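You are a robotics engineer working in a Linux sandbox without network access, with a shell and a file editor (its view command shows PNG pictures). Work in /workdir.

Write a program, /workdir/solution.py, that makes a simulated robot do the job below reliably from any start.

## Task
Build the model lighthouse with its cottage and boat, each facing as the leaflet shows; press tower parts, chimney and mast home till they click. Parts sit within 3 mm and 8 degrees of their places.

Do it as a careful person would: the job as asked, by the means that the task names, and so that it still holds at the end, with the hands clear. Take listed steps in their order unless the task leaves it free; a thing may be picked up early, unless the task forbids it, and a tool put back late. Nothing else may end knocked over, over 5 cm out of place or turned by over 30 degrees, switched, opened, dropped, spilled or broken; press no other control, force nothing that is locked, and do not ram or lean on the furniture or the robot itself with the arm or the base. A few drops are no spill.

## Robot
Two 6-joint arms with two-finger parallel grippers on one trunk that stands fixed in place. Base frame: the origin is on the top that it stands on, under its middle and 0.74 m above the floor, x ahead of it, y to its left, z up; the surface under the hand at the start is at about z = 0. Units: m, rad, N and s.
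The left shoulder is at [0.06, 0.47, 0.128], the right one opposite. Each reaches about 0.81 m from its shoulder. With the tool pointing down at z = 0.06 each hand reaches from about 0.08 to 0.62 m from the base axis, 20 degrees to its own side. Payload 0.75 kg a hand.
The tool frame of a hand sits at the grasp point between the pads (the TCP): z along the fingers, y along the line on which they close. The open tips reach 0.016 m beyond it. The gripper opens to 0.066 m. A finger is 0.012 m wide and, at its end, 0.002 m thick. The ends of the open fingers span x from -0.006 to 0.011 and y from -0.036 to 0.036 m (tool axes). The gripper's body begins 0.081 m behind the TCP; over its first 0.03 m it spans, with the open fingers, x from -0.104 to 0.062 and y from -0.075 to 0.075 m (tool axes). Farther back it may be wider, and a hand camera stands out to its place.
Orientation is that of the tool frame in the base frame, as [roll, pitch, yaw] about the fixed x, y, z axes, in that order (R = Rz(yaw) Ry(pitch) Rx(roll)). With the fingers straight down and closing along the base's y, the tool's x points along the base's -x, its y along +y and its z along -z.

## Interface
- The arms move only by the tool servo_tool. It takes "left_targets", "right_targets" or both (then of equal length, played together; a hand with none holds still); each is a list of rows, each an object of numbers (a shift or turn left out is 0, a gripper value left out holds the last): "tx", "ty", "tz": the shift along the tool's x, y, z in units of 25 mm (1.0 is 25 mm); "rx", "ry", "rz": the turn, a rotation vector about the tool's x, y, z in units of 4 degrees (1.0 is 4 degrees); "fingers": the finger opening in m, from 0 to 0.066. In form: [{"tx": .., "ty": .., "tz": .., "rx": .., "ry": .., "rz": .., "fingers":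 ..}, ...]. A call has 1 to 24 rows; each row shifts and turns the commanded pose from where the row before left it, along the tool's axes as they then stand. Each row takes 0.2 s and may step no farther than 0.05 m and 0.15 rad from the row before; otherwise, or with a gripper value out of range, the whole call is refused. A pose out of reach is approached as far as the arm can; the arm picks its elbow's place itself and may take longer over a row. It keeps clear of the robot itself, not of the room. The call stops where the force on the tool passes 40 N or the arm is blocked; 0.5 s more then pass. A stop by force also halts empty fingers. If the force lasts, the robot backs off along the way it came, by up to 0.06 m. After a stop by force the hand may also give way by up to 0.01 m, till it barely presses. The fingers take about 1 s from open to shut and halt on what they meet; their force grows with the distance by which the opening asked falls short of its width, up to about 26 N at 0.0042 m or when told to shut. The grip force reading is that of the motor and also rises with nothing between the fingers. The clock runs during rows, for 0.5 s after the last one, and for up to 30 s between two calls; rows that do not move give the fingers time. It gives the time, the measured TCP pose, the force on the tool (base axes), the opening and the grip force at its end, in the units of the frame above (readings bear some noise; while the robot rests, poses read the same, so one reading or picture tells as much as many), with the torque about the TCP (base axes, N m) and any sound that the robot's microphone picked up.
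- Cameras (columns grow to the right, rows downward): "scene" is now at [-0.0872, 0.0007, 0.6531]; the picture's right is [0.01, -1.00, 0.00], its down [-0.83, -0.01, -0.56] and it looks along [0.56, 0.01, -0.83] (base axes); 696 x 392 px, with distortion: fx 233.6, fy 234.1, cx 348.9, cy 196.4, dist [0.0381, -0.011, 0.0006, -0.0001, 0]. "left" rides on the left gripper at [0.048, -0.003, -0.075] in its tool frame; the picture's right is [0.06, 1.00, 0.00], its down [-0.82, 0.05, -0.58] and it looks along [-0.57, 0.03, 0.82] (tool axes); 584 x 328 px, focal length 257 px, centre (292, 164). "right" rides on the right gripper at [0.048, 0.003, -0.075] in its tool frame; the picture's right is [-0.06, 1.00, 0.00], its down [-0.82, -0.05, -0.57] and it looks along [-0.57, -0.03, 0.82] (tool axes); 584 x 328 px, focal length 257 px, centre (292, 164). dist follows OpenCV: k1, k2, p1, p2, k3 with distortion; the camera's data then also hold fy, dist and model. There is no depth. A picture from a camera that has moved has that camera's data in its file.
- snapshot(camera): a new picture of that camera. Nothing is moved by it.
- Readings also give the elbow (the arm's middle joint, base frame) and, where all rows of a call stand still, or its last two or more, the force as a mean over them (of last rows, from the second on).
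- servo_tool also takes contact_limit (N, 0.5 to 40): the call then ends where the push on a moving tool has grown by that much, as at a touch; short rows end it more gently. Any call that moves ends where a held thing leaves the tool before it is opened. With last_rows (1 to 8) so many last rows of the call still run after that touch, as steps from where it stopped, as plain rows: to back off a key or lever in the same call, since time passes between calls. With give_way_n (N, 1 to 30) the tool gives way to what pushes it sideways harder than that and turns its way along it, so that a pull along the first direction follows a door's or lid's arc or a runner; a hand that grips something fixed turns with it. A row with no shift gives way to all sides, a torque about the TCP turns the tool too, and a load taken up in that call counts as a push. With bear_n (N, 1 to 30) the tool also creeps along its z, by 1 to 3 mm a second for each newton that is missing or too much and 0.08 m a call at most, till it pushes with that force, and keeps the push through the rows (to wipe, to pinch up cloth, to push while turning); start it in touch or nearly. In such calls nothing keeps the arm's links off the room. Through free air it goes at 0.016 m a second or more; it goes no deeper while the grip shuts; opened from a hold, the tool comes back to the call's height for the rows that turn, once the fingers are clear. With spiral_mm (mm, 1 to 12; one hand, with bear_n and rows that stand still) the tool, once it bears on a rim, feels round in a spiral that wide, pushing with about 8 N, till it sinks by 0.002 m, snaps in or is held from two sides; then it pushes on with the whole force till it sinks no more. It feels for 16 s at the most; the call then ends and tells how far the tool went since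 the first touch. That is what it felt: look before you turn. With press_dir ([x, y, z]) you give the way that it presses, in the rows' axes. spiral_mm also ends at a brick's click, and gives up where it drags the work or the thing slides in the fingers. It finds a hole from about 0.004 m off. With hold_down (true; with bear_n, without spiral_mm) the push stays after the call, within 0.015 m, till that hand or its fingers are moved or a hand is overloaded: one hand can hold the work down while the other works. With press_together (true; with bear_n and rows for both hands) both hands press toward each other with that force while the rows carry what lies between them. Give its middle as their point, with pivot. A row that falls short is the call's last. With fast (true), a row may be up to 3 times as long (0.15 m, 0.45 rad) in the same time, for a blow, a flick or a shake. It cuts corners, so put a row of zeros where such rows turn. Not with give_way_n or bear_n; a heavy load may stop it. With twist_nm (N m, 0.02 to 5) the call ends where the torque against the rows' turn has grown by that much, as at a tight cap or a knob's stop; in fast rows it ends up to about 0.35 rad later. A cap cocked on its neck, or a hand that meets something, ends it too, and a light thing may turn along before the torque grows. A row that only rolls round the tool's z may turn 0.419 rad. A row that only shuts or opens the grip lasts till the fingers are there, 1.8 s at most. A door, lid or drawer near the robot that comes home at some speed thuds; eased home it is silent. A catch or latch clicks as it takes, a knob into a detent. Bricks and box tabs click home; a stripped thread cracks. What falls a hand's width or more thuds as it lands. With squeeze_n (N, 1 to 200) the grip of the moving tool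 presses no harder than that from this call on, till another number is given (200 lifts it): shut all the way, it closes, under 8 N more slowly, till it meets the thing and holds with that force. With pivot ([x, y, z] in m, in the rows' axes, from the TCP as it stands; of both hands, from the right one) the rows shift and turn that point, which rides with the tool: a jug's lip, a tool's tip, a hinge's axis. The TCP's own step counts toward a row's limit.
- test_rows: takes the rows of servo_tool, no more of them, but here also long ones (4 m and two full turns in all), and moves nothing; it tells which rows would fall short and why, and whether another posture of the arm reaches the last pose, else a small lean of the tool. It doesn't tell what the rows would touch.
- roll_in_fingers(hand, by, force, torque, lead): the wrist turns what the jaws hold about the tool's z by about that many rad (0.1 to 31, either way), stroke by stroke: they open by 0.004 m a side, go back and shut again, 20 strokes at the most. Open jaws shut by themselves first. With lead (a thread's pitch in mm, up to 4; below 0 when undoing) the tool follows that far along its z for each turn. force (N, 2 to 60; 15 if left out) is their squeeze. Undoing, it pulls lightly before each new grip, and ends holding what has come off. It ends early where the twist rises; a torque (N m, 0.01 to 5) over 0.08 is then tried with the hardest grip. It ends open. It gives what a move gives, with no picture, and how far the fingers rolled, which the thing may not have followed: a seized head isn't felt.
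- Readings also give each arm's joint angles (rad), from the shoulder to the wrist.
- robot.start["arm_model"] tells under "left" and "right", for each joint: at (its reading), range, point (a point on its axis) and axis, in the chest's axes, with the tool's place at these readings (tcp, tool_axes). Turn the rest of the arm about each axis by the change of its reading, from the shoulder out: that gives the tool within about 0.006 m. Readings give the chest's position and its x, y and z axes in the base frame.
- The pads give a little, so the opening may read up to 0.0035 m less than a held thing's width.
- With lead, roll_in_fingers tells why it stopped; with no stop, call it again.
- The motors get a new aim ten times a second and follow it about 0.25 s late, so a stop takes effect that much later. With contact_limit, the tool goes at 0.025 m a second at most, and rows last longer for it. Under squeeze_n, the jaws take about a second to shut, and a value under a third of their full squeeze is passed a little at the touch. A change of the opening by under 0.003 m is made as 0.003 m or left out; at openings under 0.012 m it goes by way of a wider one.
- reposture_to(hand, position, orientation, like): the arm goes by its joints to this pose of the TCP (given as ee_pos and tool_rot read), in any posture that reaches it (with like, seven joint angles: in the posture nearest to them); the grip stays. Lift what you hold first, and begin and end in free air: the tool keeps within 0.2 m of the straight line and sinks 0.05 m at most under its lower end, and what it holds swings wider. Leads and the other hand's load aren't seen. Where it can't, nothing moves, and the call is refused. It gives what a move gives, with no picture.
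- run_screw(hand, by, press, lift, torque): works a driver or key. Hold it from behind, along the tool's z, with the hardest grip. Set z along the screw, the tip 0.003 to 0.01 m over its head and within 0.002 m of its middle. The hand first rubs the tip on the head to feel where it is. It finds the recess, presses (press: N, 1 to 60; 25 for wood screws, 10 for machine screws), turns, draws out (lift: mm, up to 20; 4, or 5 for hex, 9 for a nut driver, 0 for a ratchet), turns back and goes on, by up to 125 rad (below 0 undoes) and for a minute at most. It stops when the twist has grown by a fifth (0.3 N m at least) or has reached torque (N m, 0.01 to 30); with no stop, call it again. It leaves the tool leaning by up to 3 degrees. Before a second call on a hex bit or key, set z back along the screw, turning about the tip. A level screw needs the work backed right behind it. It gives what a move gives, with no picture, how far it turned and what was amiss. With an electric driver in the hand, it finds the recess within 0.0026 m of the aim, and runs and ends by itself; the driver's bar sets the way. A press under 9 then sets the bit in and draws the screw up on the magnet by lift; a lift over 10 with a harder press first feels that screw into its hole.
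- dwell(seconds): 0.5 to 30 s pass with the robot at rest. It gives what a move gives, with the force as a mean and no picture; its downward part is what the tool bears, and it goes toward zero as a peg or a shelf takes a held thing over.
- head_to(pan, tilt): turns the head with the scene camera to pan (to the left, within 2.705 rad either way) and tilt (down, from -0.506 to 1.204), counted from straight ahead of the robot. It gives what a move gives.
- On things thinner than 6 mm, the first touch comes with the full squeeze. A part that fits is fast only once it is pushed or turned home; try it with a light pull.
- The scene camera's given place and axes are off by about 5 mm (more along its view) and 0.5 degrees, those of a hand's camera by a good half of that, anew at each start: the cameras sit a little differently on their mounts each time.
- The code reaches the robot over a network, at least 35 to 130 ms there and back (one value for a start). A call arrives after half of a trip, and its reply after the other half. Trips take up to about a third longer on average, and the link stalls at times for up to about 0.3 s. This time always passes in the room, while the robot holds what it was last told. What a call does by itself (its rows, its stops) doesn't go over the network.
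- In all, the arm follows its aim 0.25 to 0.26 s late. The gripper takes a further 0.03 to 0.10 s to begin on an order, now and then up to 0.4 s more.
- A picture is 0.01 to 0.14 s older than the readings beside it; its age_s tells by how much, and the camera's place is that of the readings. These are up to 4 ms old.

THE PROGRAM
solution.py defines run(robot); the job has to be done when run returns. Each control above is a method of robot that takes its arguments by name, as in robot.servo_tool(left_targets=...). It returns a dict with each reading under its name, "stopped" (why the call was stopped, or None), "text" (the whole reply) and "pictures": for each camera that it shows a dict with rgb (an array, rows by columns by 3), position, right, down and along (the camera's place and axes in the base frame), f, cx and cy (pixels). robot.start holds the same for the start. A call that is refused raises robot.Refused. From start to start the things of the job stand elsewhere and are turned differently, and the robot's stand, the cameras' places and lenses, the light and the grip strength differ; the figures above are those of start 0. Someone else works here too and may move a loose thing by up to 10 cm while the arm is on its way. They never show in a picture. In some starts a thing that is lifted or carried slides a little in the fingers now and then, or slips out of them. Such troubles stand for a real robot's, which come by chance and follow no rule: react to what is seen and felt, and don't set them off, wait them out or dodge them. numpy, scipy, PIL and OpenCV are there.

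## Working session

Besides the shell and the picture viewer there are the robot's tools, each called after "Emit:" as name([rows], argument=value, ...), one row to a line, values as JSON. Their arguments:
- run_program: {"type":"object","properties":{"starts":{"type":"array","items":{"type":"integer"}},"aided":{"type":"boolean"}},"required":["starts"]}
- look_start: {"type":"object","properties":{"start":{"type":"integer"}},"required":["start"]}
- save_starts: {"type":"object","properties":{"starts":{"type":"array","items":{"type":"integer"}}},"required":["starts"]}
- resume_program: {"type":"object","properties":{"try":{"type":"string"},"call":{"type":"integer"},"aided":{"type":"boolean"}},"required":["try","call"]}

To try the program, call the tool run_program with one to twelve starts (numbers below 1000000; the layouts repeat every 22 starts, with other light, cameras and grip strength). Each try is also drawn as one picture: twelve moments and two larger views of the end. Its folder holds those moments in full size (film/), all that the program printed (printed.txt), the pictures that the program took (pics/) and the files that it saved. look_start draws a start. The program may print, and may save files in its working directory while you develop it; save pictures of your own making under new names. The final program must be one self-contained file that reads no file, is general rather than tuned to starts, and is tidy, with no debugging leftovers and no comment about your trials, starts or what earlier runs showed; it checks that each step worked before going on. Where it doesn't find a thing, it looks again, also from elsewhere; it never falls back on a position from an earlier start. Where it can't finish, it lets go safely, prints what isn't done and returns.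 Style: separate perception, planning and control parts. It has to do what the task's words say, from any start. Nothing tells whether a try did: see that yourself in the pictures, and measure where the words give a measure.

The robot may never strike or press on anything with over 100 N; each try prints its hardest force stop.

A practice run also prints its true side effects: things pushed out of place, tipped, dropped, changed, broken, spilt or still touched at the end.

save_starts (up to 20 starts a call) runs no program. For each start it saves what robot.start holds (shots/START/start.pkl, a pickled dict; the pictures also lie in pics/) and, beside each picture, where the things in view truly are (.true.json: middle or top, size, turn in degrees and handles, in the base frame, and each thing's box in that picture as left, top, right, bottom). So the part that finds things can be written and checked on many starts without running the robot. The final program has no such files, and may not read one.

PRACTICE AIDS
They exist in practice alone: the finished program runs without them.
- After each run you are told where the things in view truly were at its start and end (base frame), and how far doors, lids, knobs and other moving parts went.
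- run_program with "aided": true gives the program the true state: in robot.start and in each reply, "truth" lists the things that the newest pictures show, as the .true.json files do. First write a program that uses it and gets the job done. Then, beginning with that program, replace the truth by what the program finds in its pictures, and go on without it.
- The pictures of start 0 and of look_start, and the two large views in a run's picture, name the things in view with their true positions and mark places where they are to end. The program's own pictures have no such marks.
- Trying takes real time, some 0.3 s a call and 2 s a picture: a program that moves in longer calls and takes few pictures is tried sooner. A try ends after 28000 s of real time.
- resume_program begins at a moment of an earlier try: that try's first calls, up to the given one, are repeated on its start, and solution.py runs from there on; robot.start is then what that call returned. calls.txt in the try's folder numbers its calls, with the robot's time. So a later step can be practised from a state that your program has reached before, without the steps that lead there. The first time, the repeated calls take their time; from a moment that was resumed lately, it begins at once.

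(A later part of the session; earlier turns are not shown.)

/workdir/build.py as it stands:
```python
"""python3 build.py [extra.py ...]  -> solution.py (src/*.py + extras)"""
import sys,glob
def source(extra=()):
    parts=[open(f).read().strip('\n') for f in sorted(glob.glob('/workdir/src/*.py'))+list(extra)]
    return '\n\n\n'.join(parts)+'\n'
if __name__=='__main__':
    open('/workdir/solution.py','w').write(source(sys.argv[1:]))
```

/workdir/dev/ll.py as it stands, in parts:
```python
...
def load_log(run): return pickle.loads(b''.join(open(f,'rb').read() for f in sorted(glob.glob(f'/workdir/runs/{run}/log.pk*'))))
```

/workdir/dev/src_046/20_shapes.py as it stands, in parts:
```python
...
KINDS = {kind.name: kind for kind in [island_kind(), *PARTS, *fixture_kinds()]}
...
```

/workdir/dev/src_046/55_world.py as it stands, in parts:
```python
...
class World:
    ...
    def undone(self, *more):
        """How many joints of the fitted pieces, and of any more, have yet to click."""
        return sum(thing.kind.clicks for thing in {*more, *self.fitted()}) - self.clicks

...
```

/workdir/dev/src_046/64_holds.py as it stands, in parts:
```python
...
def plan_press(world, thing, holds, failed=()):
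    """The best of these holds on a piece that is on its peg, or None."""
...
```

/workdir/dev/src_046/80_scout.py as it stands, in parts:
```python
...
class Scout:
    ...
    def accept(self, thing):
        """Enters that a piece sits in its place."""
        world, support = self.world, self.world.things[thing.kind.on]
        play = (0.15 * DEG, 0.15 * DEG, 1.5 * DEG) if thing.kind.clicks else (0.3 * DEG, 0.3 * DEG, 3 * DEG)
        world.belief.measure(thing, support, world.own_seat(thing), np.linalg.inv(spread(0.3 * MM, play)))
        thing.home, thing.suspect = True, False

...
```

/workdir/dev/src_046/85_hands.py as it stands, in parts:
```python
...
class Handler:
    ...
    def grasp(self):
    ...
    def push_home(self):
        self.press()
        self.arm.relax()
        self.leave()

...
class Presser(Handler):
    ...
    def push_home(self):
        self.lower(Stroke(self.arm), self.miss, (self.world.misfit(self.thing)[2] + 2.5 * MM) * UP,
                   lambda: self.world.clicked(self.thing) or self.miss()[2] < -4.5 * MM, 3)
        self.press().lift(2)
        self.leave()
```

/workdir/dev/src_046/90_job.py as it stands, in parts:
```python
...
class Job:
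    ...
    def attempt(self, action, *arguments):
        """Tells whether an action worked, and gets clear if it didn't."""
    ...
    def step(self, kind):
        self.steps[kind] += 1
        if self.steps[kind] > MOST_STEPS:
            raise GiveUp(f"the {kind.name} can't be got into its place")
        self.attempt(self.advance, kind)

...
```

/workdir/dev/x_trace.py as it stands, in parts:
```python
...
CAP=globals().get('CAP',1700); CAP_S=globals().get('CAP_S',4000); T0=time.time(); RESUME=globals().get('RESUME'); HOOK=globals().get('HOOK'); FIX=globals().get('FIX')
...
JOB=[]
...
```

```bash
cd /workdir; awk '/^== 59[0-9] fit glass/,/^== 696/' runs/046_start143/log.txt | cut -c1-150; grep -n "pop" runs/046_start143/calls.txt | head -5
```

```text
== 593 fit glass right exact w31 lean 35 at [ 0.494 -0.082  0.247] q [ 0.75  0.41  1.05 -0.07  1.07  0.08]
    595 travel e[-0.7 -1.7 -0.9] lag 2 -4 -19 -1 4 0 F -12 -12 -11 op 29.6 
  look 596 r glass 0.53 galle 0.79 beaco 0.80 
    597 creep e[-1.5 -0.8 -0.7] lag -2 -2 -21 6 0 -6 F -11 -10 -7 op 29.6 
    598 creep e[-1.1 0.8 -0.1] lag -3 -15 3 5 -21 -3 F -12 -11 -9 op 29.6  rel[-10.2 -6.4 57.4] tilt 0.7
    599 creep e[1.3 0.7 3.4] lag 0 -11 6 -1 -11 -2 F 2 1 5 op 29.6  rel[-3.1 -2.6 52.6] tilt 0.6
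    600 creep e[1.0 -0.4 -2.6] lag 0 -7 -9 3 -1 -3 F -9 -8 -6 op 29.6  rel[1.0 -0.5 38.4] tilt 0.2
  look 601 r glass 0.53 galle 0.67 beaco 0.78 
    602 creep e[1.8 0.4 -3.9] lag 0 -30 -6 6 -1 -4 F 16 13 7 op 29.6  rel[1.8 0.3 33.3] tilt 0.2
    603 creep e[1.0 -0.3 -3.8] lag 0 -32 -8 6 -2 -4 F 17 15 7 op 29.6  rel[0.9 -0.4 29.5] tilt 0.4
    604 creep e[0.6 0.7 -0.8] lag 1 -34 -3 2 -3 -1 F 17 15 8 op 29.6  rel[0.6 0.7 28.7] tilt 0.1
    605 creep e[-0.0 0.2 -0.2] lag 1 -33 -4 1 -4 0 F 15 16 7 op 29.6  rel[-0.0 0.2 25.3] tilt 0.1
    606 creep e[0.4 0.7 0.9] lag 2 -37 4 -1 -8 4 F 15 13 6 op 29.6  rel[0.4 0.7 22.6] tilt 0.1
    607 creep e[-0.3 -0.0 -0.4] lag 2 -35 0 -4 -7 6 F 16 14 7 op 29.6  rel[-0.4 -0.0 17.4] tilt 0.1
    608 creep e[-0.7 -0.1 -0.5] lag 3 -32 -5 -7 -4 11 F 17 14 7 op 29.6  rel[-0.7 -0.1 13.5] tilt 0.1
  look 609 r glass 0.69 galle 0.75 
    610 lower0 e[0.7 -0.5 -2.2] lag 2 -2 -9 0 0 -1 F -2 -2 2 op 29.6  rel[-0.1 -0.7 11.6] tilt 0.3
    611 lower0 e[-0.2 0.7 -2.3] lag 1 -5 -11 0 2 0 F -3 -4 0 op 29.6  rel[-0.4 -0.1 9.3] tilt 0.5
    612 lower0 e[0.6 -0.0 -1.2] lag 2 -5 -8 -1 0 0 F -5 -6 -2 op 29.6  rel[0.2 -0.1 8.1] tilt 0.7
    613 lower0 e[0.1 0.1 0.0] lag 2 -1 -10 -1 3 0 F 1 3 5 op 29.6  rel[0.3 0.0 8.1] tilt 0.6
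    614 lower3 e[-0.0 -0.0 -0.4] lag 2 0 -5 -1 -2 0 F -10 -11 -2 op 29.6  rel[0.2 -0.0 7.7] tilt 0.8
    615 lower6 e[0.4 0.6 -0.5] lag 2 6 -2 -1 3 0 F -7 -6 4 op 29.7  rel[0.7 0.6 7.2] tilt 0.7
  !! 616  pop, pop
    616 lower9 e[1.4 0.7 -5.7] lag 1 1 3 3 5 -1 F 4 4 12 op 29.5  rel[1.9 1.2 1.5] tilt 1.2
  look 617 r glass 0.59 
    618 grip e[1.1 0.6 -5.2] lag 1 2 3 2 4 0 F -5 -5 -4 op 40.4 
    619 creep e[-1.4 -0.4 -17.5] lag 0 -8 -17 2 2 -5 F -12 -11 -8 op 40.4 
    620 creep e[-1.5 0.3 -6.3] lag 1 -28 -16 -5 -1 0 F 4 4 -1 op 40.4 
    621 creep e[-1.4 -0.1 0.3] lag 1 -2 -24 -7 5 0 F -13 -11 -8 op 40.4 
    622 creep e[-0.0 0.6 1.7] lag 1 -7 -10 -7 0 3 F -14 -12 -10 op 40.4 
== 623 inspect glass
    624 grip e[-0.1 -2.8 -0.8] lag 5 -30 -12 -6 -3 6 F -1 -1 -7 op 66.0 
    626 travel e[-0.5 -1.7 -2.0] lag 3 -32 -2 -7 0 9 F 11 16 7 op 66.0 
  look 627 r galle 0.63 nwr 0.68 beaco 0.03! nrr 0.90 
    629 travel e[-1.4 0.1 0.3] lag -2 -9 -8 3 -1 -5 F -11 -5 -4 op 66.0 
  look 630 r islan 0.92 galle 0.83 glass 0.77 nwr 0.91 nrr 0.94 
  examined True [0.4 0.3 1.5 | 0.4 -0.4 -0.1]
== 630 press again glass
== 630 pick glass right exact w31 lean 35 at [ 0.495 -0.083  0.251] q [ 0.75  0.4   1.07 -0.07  1.05  0.07]
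    631 grip e[-1.3 0.1 0.2] lag -2 -9 -8 3 -1 -5 F -7 -4 -3 op 47.0 
    633 travel e[1.3 0.2 -0.1] lag 3 -31 -13 -5 0 4 F 10 9 4 op 47.0 
  look 634 r glass 0.89 
    635 creep e[0.3 -0.9 6.0] lag 1 -26 -4 2 -4 -1 F 14 13 10 op 47.0 
    636 creep e[-0.4 0.4 2.6] lag 0 -4 -9 2 0 -1 F 3 3 6 op 47.0 
  look 637 r galle 0.76 glass 0.65 
    638 creep e[-0.3 0.5 3.6] lag 0 -2 -7 2 2 0 F 1 0 6 op 47.0 
    639 creep e[-1.6 1.0 -0.2] lag -1 -3 -8 0 -1 0 F -2 -2 2 op 47.0 
    640 creep e[-1.1 0.3 0.3] lag -1 -3 -7 -4 -4 0 F 1 1 4 op 47.0 
  look 641 r galle 0.74 glass 0.60 
    642 creep e[-0.2 0.9 1.0] lag -1 -26 0 -6 -7 4 F 7 6 2 op 47.0 
    643 creep e[1.0 -0.4 -2.1] lag 0 -31 3 -2 -12 0 F 13 12 7 op 47.0 
    644 creep e[2.0 -0.3 -3.5] lag 0 -37 3 5 -9 -1 F 15 14 6 op 47.0 
    645 creep e[0.8 -0.5 -1.8] lag 0 -37 3 6 -11 -1 F 15 14 6 op 47.0 
  look 646 r galle 0.68 glass 0.76 
    647 creep e[0.7 -0.3 -0.7] lag 0 -35 0 6 -9 -4 F 16 14 6 op 47.0 
    648 grip e[0.4 0.2 -0.7] lag 0 -35 0 4 -8 -5 F 12 11 4 op 29.0 
    649 press3 e[-0.1 0.0 -0.3] lag 0 4 -5 0 8 1 F -4 -4 3 op 29.0  rel[0.2 -0.1 1.4] tilt 0.4
    650 press6 e[-0.1 -0.1 -0.0] lag 0 4 4 0 2 2 F -4 -4 5 op 29.0  rel[0.0 -0.3 1.4] tilt 0.2
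    651 press9 e[-0.0 -0.0 -0.2] lag 0 12 7 0 5 2 F -0 -2 11 op 29.0  rel[0.0 -0.3 1.2] tilt 0.2
    652 press12 e[0.2 0.4 -0.2] lag 0 16 10 1 11 1 F 5 5 18 op 29.0  rel[0.2 0.2 1.0] tilt 0.3
  !! 653  snap
    653 press15 e[-0.3 0.1 -1.0] lag 0 21 12 2 14 0 F -4 -5 13 op 29.0  rel[-0.1 0.2 -0.1] tilt 0.2
  pressed [-0.118  0.219 -0.051]
    654 cmd e[-0.4 -0.3 0.2] lag 0 -19 -3 0 -5 -1 F 2 1 1 op 29.0  rel[-0.6 -0.1 0.1] tilt 0.0
    655 grip e[-0.7 -0.4 0.1] lag 0 -18 -6 0 -4 -1 F -1 -0 -2 op 40.0 
    656 creep e[-0.9 -0.9 -1.9] lag 0 -4 -19 2 3 -4 F -12 -11 -6 op 40.0 
    657 creep e[-0.1 -0.4 -0.4] lag 0 -7 -11 1 -3 -5 F -12 -10 -8 op 40.0 
    658 creep e[0.2 -0.1 0.1] lag 0 -9 -7 1 -6 -6 F -13 -12 -9 op 40.0 
    659 creep e[-0.4 -0.4 -1.1] lag 0 -7 -12 1 -5 -8 F -13 -12 -9 op 40.0 
== 660 inspect glass
    661 grip e[-1.8 0.4 -1.8] lag 0 -34 -7 1 -5 -3 F 9 8 2 op 66.0 
    663 travel e[-0.5 0.8 -0.8] lag 0 -32 0 -5 -8 6 F 11 14 7 op 66.0 
  look 664 r islan 0.84 galle 0.66 nwr 0.82 beaco 0.04! nrr 0.94 
    666 travel e[-1.3 -0.7 0.6] lag -2 -4 -14 7 3 0 F -13 -5 -6 op 66.0 
  look 667 r islan 0.92 galle 0.70 glass 0.86 nwr 0.85 nrr 0.95 
  examined True [-0.0 -0.4 0.2 | -0.3 -0.5 -0.0]
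  sits glass True [-0.0 -0.4 0.2 | -0.3 -0.5 -0.0]
  accept [-0.0 -0.4 0.2 | -0.3 -0.5 -0.0] owed 2
== 667 press again wide red ring
== 667 pick wide red ring right exact w50 lean -65 at [ 0.493 -0.086  0.086] q [0.54 0.51 1.76 1.81 0.6  0.94]
    668 grip e[-1.3 -0.7 0.6] lag -2 -4 -14 7 3 0 F -13 -4 -5 op 66.0 
    671 travel e[1.0 -0.8 0.8] lag 3 -5 -2 -2 -1 9 F 0 -0 4 op 66.0 
  look 672 r islan 0.85 foot 0.91 wwr 0.71 ft 0.95 wrr 0.94 
    673 creep e[-4.1 -1.3 -3.9] lag -1 0 -17 3 7 -4 F -9 -5 2 op 66.0 
    674 creep e[-1.0 -1.2 -2.6] lag 2 -4 -14 10 0 -7 F -8 -5 3 op 66.0 
  look 675 r islan 0.85 foot 0.91 wwr 0.82 wrr 0.94 
    676 creep e[-1.4 -0.3 -1.2] lag 2 -4 -13 15 -2 -10 F -8 -4 2 op 66.0 
    677 creep e[-0.7 -0.9 -0.8] lag 3 -2 -18 4 -2 1 F -7 -6 3 op 66.0 
    678 creep e[0.2 -0.3 0.1] lag 3 -3 -18 0 -2 8 F -9 -5 3 op 66.0 
  look 679 r islan 0.84 foot 0.91 wwr 0.85 wrr 0.96 
    680 creep e[0.7 0.1 0.3] lag 3 -4 -14 1 -2 3 F -9 -6 4 op 66.0 
    681 creep e[-0.7 0.1 -0.6] lag 3 -4 -16 3 -4 6 F -7 -6 3 op 66.0 
    682 creep e[0.1 -0.3 -0.0] lag 4 -4 -15 6 -4 2 F -8 -6 4 op 66.0 
    683 creep e[-0.7 0.2 -1.4] lag 2 -5 -17 5 -1 7 F -8 -7 2 op 66.0 
  look 684 r islan 0.77 foot 0.98 wwr 0.85 nrr 0.94 wrr 0.92 
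    685 creep e[0.4 0.9 0.5] lag 1 -6 -12 3 -1 -1 F -6 -6 3 op 66.0 
    686 grip e[0.5 1.1 0.1] lag 0 -7 -12 0 0 0 F -6 -4 2 op 49.1 
    687 press3 e[0.3 0.2 0.0] lag 0 1 0 -9 -3 0 F -2 0 7 op 49.1  rel[-0.1 -0.5 -0.7] tilt 0.0
    688 press6 e[0.0 -0.0 0.0] lag 0 7 2 -22 -5 6 F -1 1 9 op 49.1  rel[-0.1 -0.5 -0.7] tilt 0.1
  !! 689  snap
    689 press9 e[-0.3 0.1 -0.0] lag 0 11 8 -16 -9 -4 F -2 0 12 op 49.1  rel[-0.4 -0.4 -0.7] tilt 0.1
  pressed [-0.403 -0.447 -0.679]
    690 cmd e[0.0 -0.1 0.1] lag 0 -18 -6 0 2 -2 F 0 0 -1 op 49.1  rel[-0.4 -0.6 -0.6] tilt 0.2
    691 grip e[0.3 -0.3 -0.0] lag 0 -18 -7 -3 3 6 F 3 2 -0 op 59.0 
    692 creep e[0.7 1.4 -5.0] lag -3 -35 0 0 9 1 F 10 7 -6 op 59.0 
    693 creep e[0.6 0.6 -1.6] lag -2 -35 2 6 8 -5 F 9 8 -6 op 59.0 
    694 creep e[0.1 0.7 0.6] lag -4 -33 0 -6 10 9 F 11 7 -6 op 59.0 
    695 creep e[-0.1 -0.3 0.1] lag -4 -32 -1 -4 10 10 F 11 6 -7 op 59.0 
  accept [0.0 0.0 -0.0 | -0.0 -0.0 -0.0] owed 1
== 696 press again wide white ring
```

```bash
cd /workdir; for d in $(grep -l " pop\|,pop" runs/0[34]*/log.txt); do b=$(basename $(dirname $d)); python3 dev/sm.py $b | awk -v b=$b '/pop/{f=1} f&&/ p[0-9]+ /{n=$0; gsub(/\[[^]]*\]/,"",n); gsub(/[a-z]+@[0-9]+:[.0-9!]+/,"",n); gsub(/ +/," ",n); sub(/^ [0-9]+ /,"",n); sub(/ x[0-9]+/,"",n); if ($0~/pop/||$0~/owed/||p) s=s" | "n; p=($0~/pop/||$0~/owed/)} END{print b, substr(s,1,420)}'; done
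```

```text
030_start3  | nwr R30 > 29 p30 pop,pop snap,snap snap 
031_start3  | gallery R39 top p9 pop snap | wrr R-65 p30 owed 1 | wwr R-65 p21 snap  | glass R40 top p18 pop snap | wrr R-65 p30 owed 1
032_start0  | glass R40 > 40 p0 pop snap | glass R40 p12 snap
032_start11  | glass R35 > 35 p0 pop snap pop snap | glass R35 p18 snap | mast L30 > 30 p30 snap pop | mast L30 top p33 snap
032_start8  | dome R50 > 50 p0 pop,pop snap,snap | dome R55 p15 snap | chimney R20 p30 owed 1 | chimney R20 top p36 owed 1 | boat L-10 > -10 p9 
032_start9  | nwr R30 > 30 p0 pop snap | nwr R35 top p12 snap,pop snap | gallery R30 > 29 p0  | gallery R40 top p9 snap,pop snap | beacon R35 > 33 p0 
037_start13  | gallery L35 top p15 pop snap snap | beacon R40 > 39 p0  | dome R45 > 45 p0 pop snap | dome L39 p15 snap
037_start14  | gallery R30 > 30 p0 pop snap | gallery R40 top p21 snap | beacon R35 > 35 p0 pop snap | glass R35 > 35 p0 
037_start15  | glass R40 > 39 p0 pop,pop snap,snap | glass R41 p18 snap
037_start16  | glass R30 > 30 p0 pop pop snap,snap | glass R30 p12 snap
037_start18  | gallery L55 > 55 p0 pop snap | gallery L55 > 55 p0 
037_start19  | nwr R35 top p15 snap,pop snap | gallery R30 > 30 p0  | dome R35 > 35 p0 pop snap | dome R40 p18 snap
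037_start20  | nrr R36 top p12 snap,pop snap | nwr R35 > 34 p0  | nwr R40 top p12 snap,pop snap | gallery R35 > 35 p0 
037_start21  | gallery R35 top p15 pop snap snap | beacon R30 > 30 p0  | glass R45 > 45 p0 pop snap | glass R45 p15 snap
037_start4  | beacon R40 > 34 p0 pop,pop snap,snap | glass R45 > 45 p0 pop snap pop snap | glass L40 p12 snap
037_start9  | nwr R36 top p12 snap,pop snap | gallery R30 > 30 p0 
038_start1  | gallery R40 top p12 snap,pop,pop snap,snap | beacon R35 > 34 p0 
038_start2  | nwr R20 > 19 p0 pop | nwr R30 top p12 snap | gallery R45 > 45 p0 pop snap | gallery L45 top p9 snap
038_start20  | gallery R45 > 45 p0 pop snap | gallery L45 top p9 snap
038_start3  | gallery R39 top p9 snap,pop snap | beacon R35 > 35 p0  | glass R35 > 35 p0 pop | glass R40 p21 snap | gallery R50 > 50 p0 pop snap | gallery L35 top p12 snap | glass R45 > 45 p0 pop snap | glass L35 p18 snap | gallery L39 top p12 pop snap snap | beacon R40 > 40 p0 
038_start35  | gallery R50 > 50 p0 pop snap | gallery L35 top p12 snap | glass R45 > 45 p0 pop snap | glass L35 p18 snap
038_start39  | gallery L39 top p12 pop snap snap | beacon R40 > 40 p0 
038_start4  | nwr L40 top p9 snap,pop snap | gallery R40 > 41 p0  | nrr R45 > 47 p0 pop | nrr R51 top p9 snap | gallery R50 > 50 p0 pop pop,snap | gallery L55 top p9 snap | wrr R-65 p24 owed 1 | wwr R-64 p6 snap  | glass R55 > 55 p0 pop snap | glass R58 p9 snap | dome R55 > 56 p0 pop snap | dome L59 p9 snap
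038_start40  | nrr R45 > 47 p0 pop | nrr R51 top p9 snap | gallery R50 > 50 p0 pop pop,snap | gallery L55 top p9 snap | wrr R-65 p24 owed 1 | wwr R-64 p6 snap  | glass R55 > 55 p0 pop snap | glass R58 p9 snap | dome R55 > 56 p0 pop snap | dome L59 p9 snap
038_start5  | nwr R35 top p24 snap,pop,pop snap,snap | gallery R30 > 30 p0 
039_start48  | gallery R40 > 40 p0 pop snap pop pop snap | gallery L40 top p18 snap | wrr L-65 p30 owed 1 | wwr L-65 p3 snap  | beacon R40 > 40 p0 pop snap | glass R45 > 45 p0  | mast L30 > 31 p27 snap pop | mast R-10 top p15 snap
039_start50  | nrr R40 top p24 snap,pop snap | nwr R35 > 35 p0  | beacon R40 > 38 p0 pop | wrr R-65 p18 snap  | glass R45 > 44 p0 pop | glass R45 p18 snap
039_start51  | nwr R36 top p15 snap,pop,pop snap,snap | gallery R30 > 30 p0 
039_start52  | beacon R60 > 59 p0 pop snap  | beacon R-40 > 49 p0  | glass R55 > 55 p0 pop | glass R56 p21 snap | wrr R-65 p30 owed 1 | wwr R-65 p6 snap  | mast L25 > 26 p30 snap pop | mast L14 top p12 snap
039_start55  | glass R35 > 35 p0 pop pop snap | glass R40 p21 snap
039_start59  | gallery R35 > 34 p0 pop snap 
039_start61  | nwr R35 > 35 p0 pop | nwr L35 > 34 p0  | beacon R40 > 40 p0 pop snap | glass R45 > 45 p0 
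039_start63  | nwr R35 top p24 snap,pop snap | gallery R30 > 29 p0  | dome R35 > 35 p0 pop snap | dome R38 p9 snap
039_start64  | nwr R40 top p18 snap,pop snap | gallery R35 > 34 p0 pop snap | gallery L45 top p21 snap | glass R40 > 40 p0 pop snap pop | glass L45 p12 snap | wrr R-65 p24 owed 1 | wwr R-65 p18 snap  | dome R40 > 39 p0 pop | dome R46 p24 snap | chimney L-35 > 55 p30 snap pop | chimney L40 top p18 snap
042_start68  | nrr R25 top p21 snap,pop snap
042_start69  | beacon R35 > 33 p0 pop snap | glass R35 > 35 p0 
042_start70  | nwr R40 > 39 p0 pop snap | nwr L40 top p18 snap | gallery R40 > 40 p0 pop snap | gallery L40 top p12 snap | mast L30 > 30 p30 pop snap | mast R-10 top p36  | mast R0 p21 owed 1 | wrr L-65 p30 owed 1 | wwr L-65 p30 owed 1 | nrr L-65 p30 owed 1 | nwr R-75 p30 owed 1 | gallery L40 p24 owed 1 | glass L-90 p12 snap 
042_start74  | nwr R45 > 45 p0 pop | nwr R50 top p12 snap | gallery R50 > 50 p0 pop thud | gallery R45 > 45 p0  | beacon R50 > 49 p0 pop | wrr R-65 p18 snap  | glass R55 > 54 p0 pop | glass R55 p12 snap | dome R55 > 55 p0 pop | dome R55 p9 snap | chimney L-30 > 60 p27 snap pop | chimney R20 top p9 snap
042_start75  | nwr R30 > 30 p0 pop snap,snap | gallery R30 > 29 p0 
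042_start79  | beacon R40 > 39 p0 pop snap | glass R45 > 45 p0 
042_start80  | gallery R40 top p18 pop snap snap | beacon R35 > 34 p0 
042_start81  | nwr R40 top p9 snap,pop,pop snap,snap | gallery R35 > 35 p0 
042_start84  | gallery R50 > 51 p0 pop | gallery R55 top p9 snap | glass R55 > 53 p0 pop | glass R58 p9 snap | dome R55 > 55 p0 pop snap | dome L59 p12 snap
042_start86  | nrr R35 top p18 snap,pop snap | nwr R45 > 44 p0  | glass R45 p9 snap pop snap | dome R40 > 40 p0 
042_start87  | gallery R35 top p21 snap,pop snap | beacon R30 > 29 p0 
046_start136  | gallery L40 top p18 pop snap snap | beacon R40 > 39 p0  | glass L40 p27 snap,pop snap,pop snap | dome R45 > 45 p0 
046_start138  | nrr R40 top p15 snap,pop snap | nwr R35 > 34 p0  | glass R45 > 45 p0 pop snap | glass R45 p9 snap
046_start139  | cottage L25 > 22 p9 pop | wrr R-65 p30 owed 1 | wwr R-65 p9 snap 
046_start141  | gallery R40 top p30 snap,pop | wrr R-65 p18 snap  | dome R44 p21 snap pop | wrr R-65 p18 snap 
046_start142  | nwr R35 top p21 snap,pop,pop snap,snap | gallery R30 > 29 p0 
046_start143  | glass R35 > 35 p0 pop,pop | glass R35 p15 snap | wrr R-65 p9 snap owed 1 | wwr R-65 p24 owed 1 | nrr R-65 p30 pop owed 2 | wrr R-65 p12 snap owed 1 | wwr R-64 p30 owed 1 | nrr R-65 p27 pop owed 2 | wrr R-64 p12 snap owed 1 | wwr R-64 p21 owed 1 | nrr R-65 p30 pop owed 2 | wrr R-64 p9 snap owed 1 | wwr R-64 p30 owed 1 | nrr L-65 p27 owed 1 | nwr R-74 p30 pop owed 2 | wrr R-65 p12 snap owed 1 | wwr R-64 p30 owed 1 |
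046_start144  | gallery R40 top p21 pop snap snap | beacon R35 > 33 p0 
046_start147  | nwr R40 top p24 snap,pop snap,pop snap | gallery R35 > 35 p0 
046_start148  | glass R30 > 29 p0 pop snap pop snap  | glass R40 > 40 p0 
046_start149  | gallery R40 > 40 p0 pop | gallery L40 top p9 snap | glass R45 > 45 p0 pop | glass L40 p30 snap pop snap pop | wrr L-65 p15 snap owed 1 | wwr L-65 p9 snap  | dome R45 > 45 p0 pop | dome L44 p6 snap | mast L30 > 29 p30 snap pop | mast R-9 top p15 snap
046_start151  | nwr R35 top p18 snap,pop snap | gallery R30 > 30 p0  | glass R35 > 34 p0 pop snap pop | glass R35 p12 snap | wrr R-65 p30 owed 1 | wwr R-65 p9 snap 
```

```bash
cd /workdir; cat dev/ll.py; cat dev/t47.py | head -30; cat dev/aid.py | head -20; awk '/^== 696 press/,/^== 769/' runs/046_start143/log.txt | grep -v "creep\|look" | cut -c1-150
```

```text
import pickle,glob
def load_log(run): return pickle.loads(b''.join(open(f,'rb').read() for f in sorted(glob.glob(f'/workdir/runs/{run}/log.pk*'))))
"""truth of some things per call. usage: t47.py run a b name..."""
exec(open('/workdir/dev/lib.py').read())
run,a,b=sys.argv[1],int(sys.argv[2]),int(sys.argv[3]); base=int(os.environ.get('BASE',0))
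start,L=__import__('ll').load_log(run); L=[l for l in L if l[2] is not None]; last=None
for i in range(a,b+1):
    r=L[i-1-base][2]; T={TRUE.get(t['name']):t for t in r.get('truth') or []}
    s=' | '.join('%s %d %d z%d-%d /%d @%d'%(n[:5],*(np.array(T[n]['centre'][:2])*1e3).round(),*(np.array(T[n]['foot_top_z'])*1e3).round(),T[n]['tilt'],T[n]['yaw']) for n in sys.argv[4:] if n in T)
    if s!=last: print(i,s,r.get('heard') or '')
    last=s
np.set_printoptions(suppress=True, precision=3, linewidth=190)
TRUE={'model island':'island','tower foot':'foot','wide red tower ring':'wide red ring','wide white tower ring':'wide white ring','narrow red tower ring':'narrow red ring','narrow white tower ring':'narrow white ring',
 'tower gallery':'gallery','model beacon':'beacon','lantern glass':'glass','lantern dome':'dome','model cottage':'cottage','cottage roof':'roof','model chimney':'chimney','model fishing boat':'boat','wheelhouse':'wheelhouse','model mast':'mast',
 'first lighthouse tray':'right tray','second lighthouse tray':'left tray','lighthouse leaflet':'leaflet'}
def true_pose(t):
    c=np.array(t['centre'])
    if t['tilt']>45:
        R=turn(2,t['yaw']*DEG)@turn(0,np.pi/2); return frame(c-R[:,2]*t['size'][2]/2,R)
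    return frame([c[0],c[1],t['foot_top_z'][0]],turn(2,t['yaw']*DEG))
def draw(view,bodies,ks=None,s=2,crop=None,rot=True,gamma=.8):
    im=cv2.resize((255*(view.image[...,::-1]/255)**gamma).clip(0,255).astype('u1'),None,fx=s,fy=s,interpolation=cv2.INTER_CUBIC)
    for k in (range(len(bodies)) if ks is None else ks):
        o=view.outline([bodies[k]]+bodies[:k]+bodies[k+1:],250)
        if o is None: continue
        for p in (view.pixels(apply(bodies[k][1],o.points))+.5)*s-.5: cv2.circle(im,(int(round(p[0]*4)),int(round(p[1]*4))),3,(0,255,0),-1,cv2.LINE_AA,2)
    if crop is not None:
        x0,y0,w,h=crop; x0=int(np.clip(x0,0,view.size[0]-w)); y0=int(np.clip(y0,0,view.size[1]-h)); im=im[int(y0*s):int(y0*s)+int(h*s),int(x0*s):int(x0*s)+int(w*s)]
    return np.ascontiguousarray(im[::-1,::-1] if rot else im)
def sheet(ims,c,name='/workdir/pics/a.png'):
    H=max(i.shape[0] for i in ims);W=max(i.shape[1] for i in ims)
== 696 press again wide white ring
== 696 pick wide white ring right exact w46 lean -65 at [ 0.494 -0.085  0.121] q [0.54 0.44 1.73 1.65 0.57 1.12]
    697 grip e[-2.3 -0.6 -1.8] lag -3 -29 -5 1 6 4 F 9 5 -6 op 62.0 
    699 travel e[0.2 -2.4 -0.1] lag 0 -26 -14 6 -2 0 F -1 -2 -6 op 62.0 
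    717 grip e[-0.3 0.3 -1.6] lag 0 -29 -3 1 2 5 F 8 6 -0 op 44.5 
    718 press3 e[-0.0 0.0 -0.2] lag 0 2 0 -5 0 -3 F -6 -4 7 op 44.5  rel[-0.5 0.0 0.5] tilt 0.5
    719 press6 e[0.1 0.1 -0.1] lag 0 6 3 -11 -2 -5 F -5 -1 10 op 44.5  rel[-0.4 0.1 0.4] tilt 0.5
    720 press9 e[0.0 0.1 0.0] lag 0 11 7 -22 -6 -1 F -3 -2 13 op 44.5  rel[-0.4 0.2 0.4] tilt 0.4
    721 press12 e[-0.0 -0.1 -0.1] lag 0 16 11 -23 -7 -8 F -1 -0 14 op 44.5  rel[-0.4 0.1 0.3] tilt 0.5
    722 press15 e[0.0 0.1 -0.0] lag 0 21 15 -30 -8 -7 F 0 -1 17 op 44.5  rel[-0.4 0.2 0.3] tilt 0.5
    723 press18 e[-0.1 -0.2 -0.7] lag 0 25 20 -27 -10 -8 F -2 0 17 op 44.7  rel[-0.4 -0.1 -0.4] tilt 0.8
    724 press21 e[-0.3 -0.5 -1.1] lag 1 30 22 -33 -13 -5 F 0 0 19 op 44.8  rel[-0.7 -0.6 -1.5] tilt 1.0
    725 press24 e[-0.3 -0.0 -3.3] lag 0 31 25 -34 -12 -4 F -1 -1 20 op 44.8  rel[-1.1 -0.7 -4.8] tilt 1.5
  pressed [-1.07  -0.739 -4.784]
    726 cmd e[-0.0 0.0 0.1] lag 0 -19 -4 3 -2 -2 F 2 2 1 op 44.8  rel[-1.1 -0.7 -4.7] tilt 1.4
    727 grip e[0.6 0.2 0.3] lag 0 -21 -3 0 -1 5 F 3 2 -1 op 54.8 
  accept [0.0 -0.0 -0.0 | -0.0 0.0 -0.0] owed 1
== 732 press again narrow red ring
== 732 pick narrow red ring right exact w40 lean -65 at [ 0.494 -0.086  0.154] q [0.54 0.39 1.69 1.53 0.59 1.27]
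    733 grip e[-0.8 0.3 -0.8] lag -3 -32 0 -2 4 10 F 11 6 -5 op 54.8 
    735 travel e[-0.3 -0.8 -0.0] lag -1 -29 -11 3 5 -3 F 3 1 -6 op 54.8 
    752 grip e[0.5 1.3 1.6] lag 2 -5 -4 8 -3 2 F 0 -2 3 op 39.0 
    753 press3 e[-0.2 -0.2 -0.1] lag 0 3 0 -3 -1 -4 F -6 -2 5 op 38.9  rel[-0.3 -0.4 -0.6] tilt 0.1
    754 press6 e[0.1 0.1 -0.1] lag 0 7 3 -11 -1 -5 F 1 -0 8 op 38.9  rel[-0.2 -0.3 -0.7] tilt 0.1
    755 press9 e[-0.1 0.0 -0.0] lag 0 12 7 -13 -2 -8 F 2 0 10 op 38.9  rel[-0.3 -0.4 -0.7] tilt 0.2
    756 press12 e[-0.1 -0.1 -0.0] lag 0 17 10 -22 -1 -7 F -2 -0 13 op 38.9  rel[-0.4 -0.5 -0.7] tilt 0.2
    757 press15 e[0.1 0.1 -0.0] lag 0 21 15 -24 -2 -11 F 2 1 15 op 38.9  rel[-0.3 -0.4 -0.7] tilt 0.3
    758 press18 e[-0.0 -0.1 -0.1] lag -1 26 20 -25 -2 -16 F 4 4 20 op 39.0  rel[-0.3 -0.6 -0.8] tilt 0.4
    759 press21 e[-0.0 0.0 0.0] lag 0 30 25 -30 -5 -16 F 3 2 20 op 39.0  rel[-0.3 -0.6 -0.8] tilt 0.5
    760 press24 e[-0.1 -0.1 -0.1] lag 0 36 27 -40 -5 -11 F 4 4 21 op 39.0  rel[-0.4 -0.7 -0.9] tilt 0.6
    761 press27 e[-0.0 0.3 -0.3] lag -1 39 31 -43 -5 -4 F 6 4 24 op 39.0  rel[-0.2 -0.5 -1.3] tilt 1.1
    762 press30 e[-0.1 -0.1 -0.2] lag -1 45 34 -48 -4 -6 F 4 4 26 op 39.0  rel[-0.3 -0.6 -1.5] tilt 1.2
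  pressed [-0.309 -0.633 -1.458]
  !! 763  pop
    763 cmd e[-0.4 -0.1 0.4] lag 0 -17 -5 6 0 -5 F 5 4 -0 op 39.0  rel[-0.7 -0.8 -1.1] tilt 1.3
    764 grip e[-0.4 -0.1 0.4] lag 0 -17 -7 0 1 0 F 2 0 -1 op 49.1 
  accept [0.0 -0.0 -0.0 | -0.0 0.0 0.0] owed 2
== 769 press again wide red ring
```

```bash
cd /workdir; python3 dev/sm.py 039_start52 | sed -n '/glass L\|glass R/,/dome/p' | cut -c1-150 | head -14; cd dev; python3 t47.py 039_start52 700 1000 foot "wide red ring" "wide white ring" "narrow red ring" "narrow white ring" gallery 2>&1 | sed 's/ [0-9]* -\?[0-9]* z/ z/g; s/ @-\?[0-9]*//g' | awk 'NF>20 || /pop|snap/' | uniq -f1 | head -30; sed -n 1,3p ../runs/046_start143/calls.txt | cut -c1-300;  python3 - <<'E'
import ll
s,L=ll.load_log('046_start143'); L=[l for l in L if l[2] is not None]
print({k:v for k,v in L[615][2].items() if k not in('pictures',)})
print([(i+1,l[2]['heard']) for i,l in enumerate(L) if l[2].get('heard')])
E
```

```text
  867 glass R55 > 55 x1 p0  glass@893:.39 pop
  921 inspect glass   beaco@925:.00! True [0.1 0.1 1.8 | 0.2 -1.1 0.1]
  930 press again glass  
  930 glass R56 x0 p21  snap
  966 inspect glass   beaco@970:.00! True [-0.1 -0.3 0.9 | 0.3 -1.5 -0.1] [-0.1 -0.3 0.9 | 0.3 -1.5 -0.1] owed 1
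  975 press again wrr  
  975 wrr R-65 x0 p30  islan@994:.25 [0.0 -0.0 0.0 | -0.0 -0.0 -0.0] owed 1
  1017 press again wwr  
  1017 wwr R-65 x0 p6  snap [-0.0 0.0 0.0 | -0.0 0.0 -0.0]
  1047 dome R55 > 54 x1 p0 
700 foot z30-78 /0 | wide  z68-112 /0 | wide  z102-146 /0 | narro z136-180 /0 | narro z170-215 /0 | galle z204-227 /0 
707 foot z30-78 /0 | wide  z68-112 /0 | wide  z102-146 /0 | narro z136-180 /0 | narro z170-214 /0 | galle z205-227 /0 
710 foot z30-78 /0 | wide  z68-112 /0 | wide  z102-146 /0 | narro z136-180 /0 | narro z170-214 /0 | galle z204-227 /0 
712 foot z30-78 /0 | wide  z68-112 /0 | wide  z102-146 /0 | narro z136-180 /0 | narro z170-215 /0 | galle z204-227 /0 
718 foot z30-78 /0 | wide  z68-112 /0 | wide  z102-146 /0 | narro z136-180 /0 | narro z170-214 /0 | galle z205-227 /0 
724 foot z30-78 /0 | wide  z68-112 /0 | wide  z102-146 /0 | narro z136-180 /0 | narro z170-215 /0 | galle z204-227 /0 
725 foot z30-78 /0 | wide  z68-112 /0 | wide  z102-146 /0 | narro z136-180 /0 | narro z170-214 /0 | galle z204-227 /0 
726 foot z30-78 /0 | wide  z68-112 /0 | wide  z102-146 /0 | narro z136-180 /0 | narro z170-215 /0 | galle z204-227 /0 
729 foot z30-78 /0 | wide  z68-112 /0 | wide  z102-146 /0 | narro z136-180 /0 | narro z170-214 /0 | galle z204-227 /0 
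730 foot z30-78 /0 | wide  z68-112 /0 | wide  z102-146 /0 | narro z136-180 /0 | narro z170-214 /0 | galle z205-227 /0 
741 foot z30-78 /0 | wide  z68-112 /0 | wide  z102-146 /0 | narro z136-180 /0 | narro z170-214 /0 | galle z204-227 /0 
742 foot z30-78 /0 | wide  z68-112 /0 | wide  z102-146 /0 | narro z136-180 /0 | narro z170-215 /0 | galle z204-227 /0 
743 foot z30-78 /0 | wide  z68-112 /0 | wide  z102-146 /0 | narro z136-180 /0 | narro z170-214 /0 | galle z204-227 /0 
744 foot z30-78 /0 | wide  z68-112 /0 | wide  z102-146 /0 | narro z136-180 /0 | narro z170-215 /0 | galle z204-227 /0 
748 foot z30-78 /0 | wide  z68-112 /0 | wide  z102-146 /0 | narro z136-180 /0 | narro z170-214 /0 | galle z205-227 /0 
750 foot z30-78 /0 | wide  z68-112 /0 | wide  z102-146 /0 | narro z136-180 /0 | narro z170-215 /0 | galle z204-227 /0 
751 foot z30-78 /0 | wide  z68-112 /0 | wide  z102-146 /0 | narro z136-180 /0 | narro z170-214 /0 | galle z204-227 /0 
753 foot z30-78 /0 | wide  z68-112 /0 | wide  z102-146 /0 | narro z136-180 /0 | narro z170-215 /0 | galle z204-227 /0 
755 foot z30-78 /0 | wide  z68-112 /0 | wide  z102-146 /0 | narro z136-180 /0 | narro z170-214 /0 | galle z205-227 /0 
761 foot z30-78 /0 | wide  z68-112 /0 | wide  z102-146 /0 | narro z136-180 /0 | narro z170-215 /0 | galle z204-227 /0 
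765 foot z30-78 /0 | wide  z68-112 /0 | wide  z102-146 /0 | narro z136-180 /0 | narro z170-214 /0 | galle z204-227 /0 
766 foot z30-78 /0 | wide  z68-112 /0 | wide  z102-146 /0 | narro z136-180 /0 | narro z170-214 /0 | galle z205-227 /0 
851 foot z30-78 /0 | wide  z68-112 /0 | wide  z102-146 /0 | narro z136-180 /0 | narro z170-214 /0 | galle z204-227 /0 
853 foot z30-78 /0 | wide  z68-112 /0 | wide  z102-146 /0 | narro z136-180 /0 | narro z170-214 /0 | galle z205-227 /0 
912 foot z30-78 /0 | wide  z68-112 /0 | wide  z102-146 /0 | narro z136-180 /0 | narro z170-214 /0 | galle z204-227 /0 
913 foot z30-78 /0 | wide  z68-112 /0 | wide  z102-147 /1 | narro z136-181 /1 | narro z170-215 /1 | galle z204-227 /1 pop
914 foot z30-78 /0 | wide  z68-112 /0 | wide  z102-147 /1 | narro z136-181 /1 | narro z170-215 /1 | galle z204-228 /1 
916 foot z30-78 /0 | wide  z68-112 /0 | wide  z102-146 /0 | narro z136-180 /0 | narro z170-214 /0 | galle z204-226 /0 
952 foot z30-78 /0 | wide  z68-112 /0 | wide  z102-146 /0 | narro z136-180 /0 | narro z170-215 /0 | galle z204-227 /0 
953 foot z30-78 /0 | wide  z68-112 /0 | wide  z102-146 /0 | narro z136-180 /0 | narro z170-214 /0 | galle z204-227 /0 
1 0.8 s reposture_to
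2 1.7 s reposture_to
3 2.9 s head_to
{'stopped': None, 'time': 832.7, 'left_ee_pos': [0.4309, 0.471, 0.3469], 'left_tool_rot': [-3.14, 0.55, -3.135], 'left_contact_force': [9.1, 0.7, 5.3], 'left_wrist_torque': [-0.05, -0.25, 0.03], 'left_opening': 0.066, 'left_finger_force': 0.1, 'left_joint angles': [-0.002, -0.265, 0.0, 1.553, -0.002, 1.306, 0.003], 'left_elbow': [0.0391, 0.4699, 0.433], 'right_ee_pos': [0.5006, -0.079, 0.2486], 'right_tool_rot': [-3.112, 0.588, -2.452], 'right_contact_force': [4.0, 3.8, 12.4], 'right_wrist_torque': [-0.15, 0.26, -0.01], 'right_opening': 0.0295, 'right_finger_force': 30.9, 'right_joint angles': [0.747, 0.44, 0.0, 0.997, -0.066, 1.122, 0.075], 'right_elbow': [0.193, -0.347, 0.374], "right joints allow a turn about the tool's z of": [2.967, -3.142], 'chest position': [-0.0001, 0.0, 0.1279], 'chest axes': [[1.0, 0.0, 0.0001], [0.0, 1.0, 0.0], [-0.0001, 0.0, 1.0]], 'head pan, tilt': [0.0, 0.901], 'heard': 'pop, pop'}
[(134, 'snap'), (187, 'snap'), (240, 'snap'), (325, 'snap'), (412, 'snap'), (496, 'snap'), (616, 'pop, pop'), (653, 'snap'), (689, 'snap'), (763, 'pop'), (793, 'snap'), (865, 'pop'), (898, 'snap'), (968, 'pop'), (998, 'snap'), (1115, 'pop'), (1148, 'snap'), (1224, 'pop'), (1260, 'snap'), (1334, 'pop'), (1370, 'snap'), (1454, 'snap'), (1653, 'snap'), (1828, 'snap')]
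```

```bash
cd /workdir; ls runs/046_start143/ck06*; cat > dev/x9.py <<'E'
RESUME=('046_start143',660); CAP=1300; CAP_S=1800
def FIX(job):
    def go(name,H,holds):
        w=job.world; th=w.things[name]; m=plan_press(w,th,holds(th.kind)); c=w.undone()
        if m is None: print(name,'no plan'); return
        job.handler=H(job.scout,m); job.handler.grasp(); job.handler.push_home(); job.scout.accept(th); print(name,H.__name__,c,'->',w.undone())
    def build():
        job.step(KINDS['glass'])
        for a in [('glass',Presser,top_holds),('glass',Handler,exact_holds),('gallery',Handler,exact_holds),('foot',Handler,exact_holds),('wide white ring',Handler,exact_holds),('wide red ring',Handler,exact_holds),('wide white ring',Handler,exact_holds),('foot',Handler,exact_holds)]:
            if job.world.undone()>0: job.attempt(go,*a)
    job.build=build
    globals()['checkpoint']=lambda j:JOB.__setitem__(slice(None),[j])
exec(open('/workdir/dev/x_trace.py').read())
E
python3 build.py dev/x9.py
```

```text
runs/046_start143/ck0623.pkl
runs/046_start143/ck0660.pkl
```

Emit:
resume_program(try="046_start143", call=660, aided=true)

```text
start 143: the program ran to its end; ended at 1239 s after 299 calls; force stops 0; side effects: none; picture: runs/047_start143/film.png
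truly, at the start (base frame, m): model island middle [0.52, -0.017, 0.02], turned 87.0 degrees; model beacon middle [0.616, -0.304, 0.02], turned 86.0 degrees; model cottage middle [0.45, 0.183, 0.022], turned -86.0 degrees; cottage roof middle [0.461, 0.304, 0.023], turned -107.0 degrees; model fishing boat middle [0.651, 0.381, 0.018], turned 143.0 degrees; wheelhouse middle [0.666, 0.254, 0.014], turned -46.0 degrees; tower foot middle [0.426, -0.22, 0.028], turned 71.0 degrees; wide red tower ring middle [0.511, -0.381, 0.026], turned 86.0 degrees; wide white tower ring middle [0.616, -0.227, 0.026], turned 86.0 degrees; narrow red tower ring middle [0.511, -0.296, 0.026], turned 86.0 degrees; narrow white tower ring middle [0.611, -0.382, 0.026], turned 86.0 degrees; tower gallery middle [0.411, -0.374, 0.015], turned 86.0 degrees; lantern glass middle [0.416, -0.295, 0.023], turned 86.0 degrees; lantern dome middle [0.521, -0.216, 0.024], turned 86.0 degrees; model chimney middle [0.408, 0.109, 0.007], turned 80.0 degrees; model mast middle [0.64, 0.21, 0.036], turned 90.0 degrees
truly, at the end (base frame, m): model island middle [0.52, -0.017, 0.02], turned 87.0 degrees; model beacon middle [0.498, -0.082, 0.232], turned 67.0 degrees; model cottage middle [0.45, 0.183, 0.022], turned -86.0 degrees; cottage roof middle [0.461, 0.304, 0.023], turned -107.0 degrees; model fishing boat middle [0.651, 0.381, 0.018], turned 143.0 degrees; wheelhouse middle [0.666, 0.254, 0.014], turned -46.0 degrees; tower foot middle [0.499, -0.083, 0.054], turned 89.0 degrees; wide red tower ring middle [0.499, -0.083, 0.09], turned 144.0 degrees; wide white tower ring middle [0.498, -0.083, 0.124], turned 117.0 degrees; narrow red tower ring middle [0.498, -0.083, 0.158], turned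 143.0 degrees; narrow white tower ring middle [0.498, -0.083, 0.192], turned 112.0 degrees; tower gallery middle [0.498, -0.083, 0.216], turned 172.0 degrees; lantern glass middle [0.498, -0.083, 0.238], turned 50.0 degrees; lantern dome middle [0.521, -0.216, 0.024], turned 86.0 degrees; model chimney middle [0.408, 0.109, 0.007], turned 80.0 degrees; model mast middle [0.64, 0.21, 0.036], turned 90.0 degrees
glass Presser 2 -> 2
glass Handler 2 -> 2
gallery Handler 2 -> 2
foot Handler 2 -> 2
wide white ring Handler 2 -> 1
wide red ring Handler 1 -> 1
wide white ring Handler 1 -> 1
foot Handler 1 -> 1
Not done: dome, cottage, roof, chimney, boat, wheelhouse, mast.
calls 959 real 514
```

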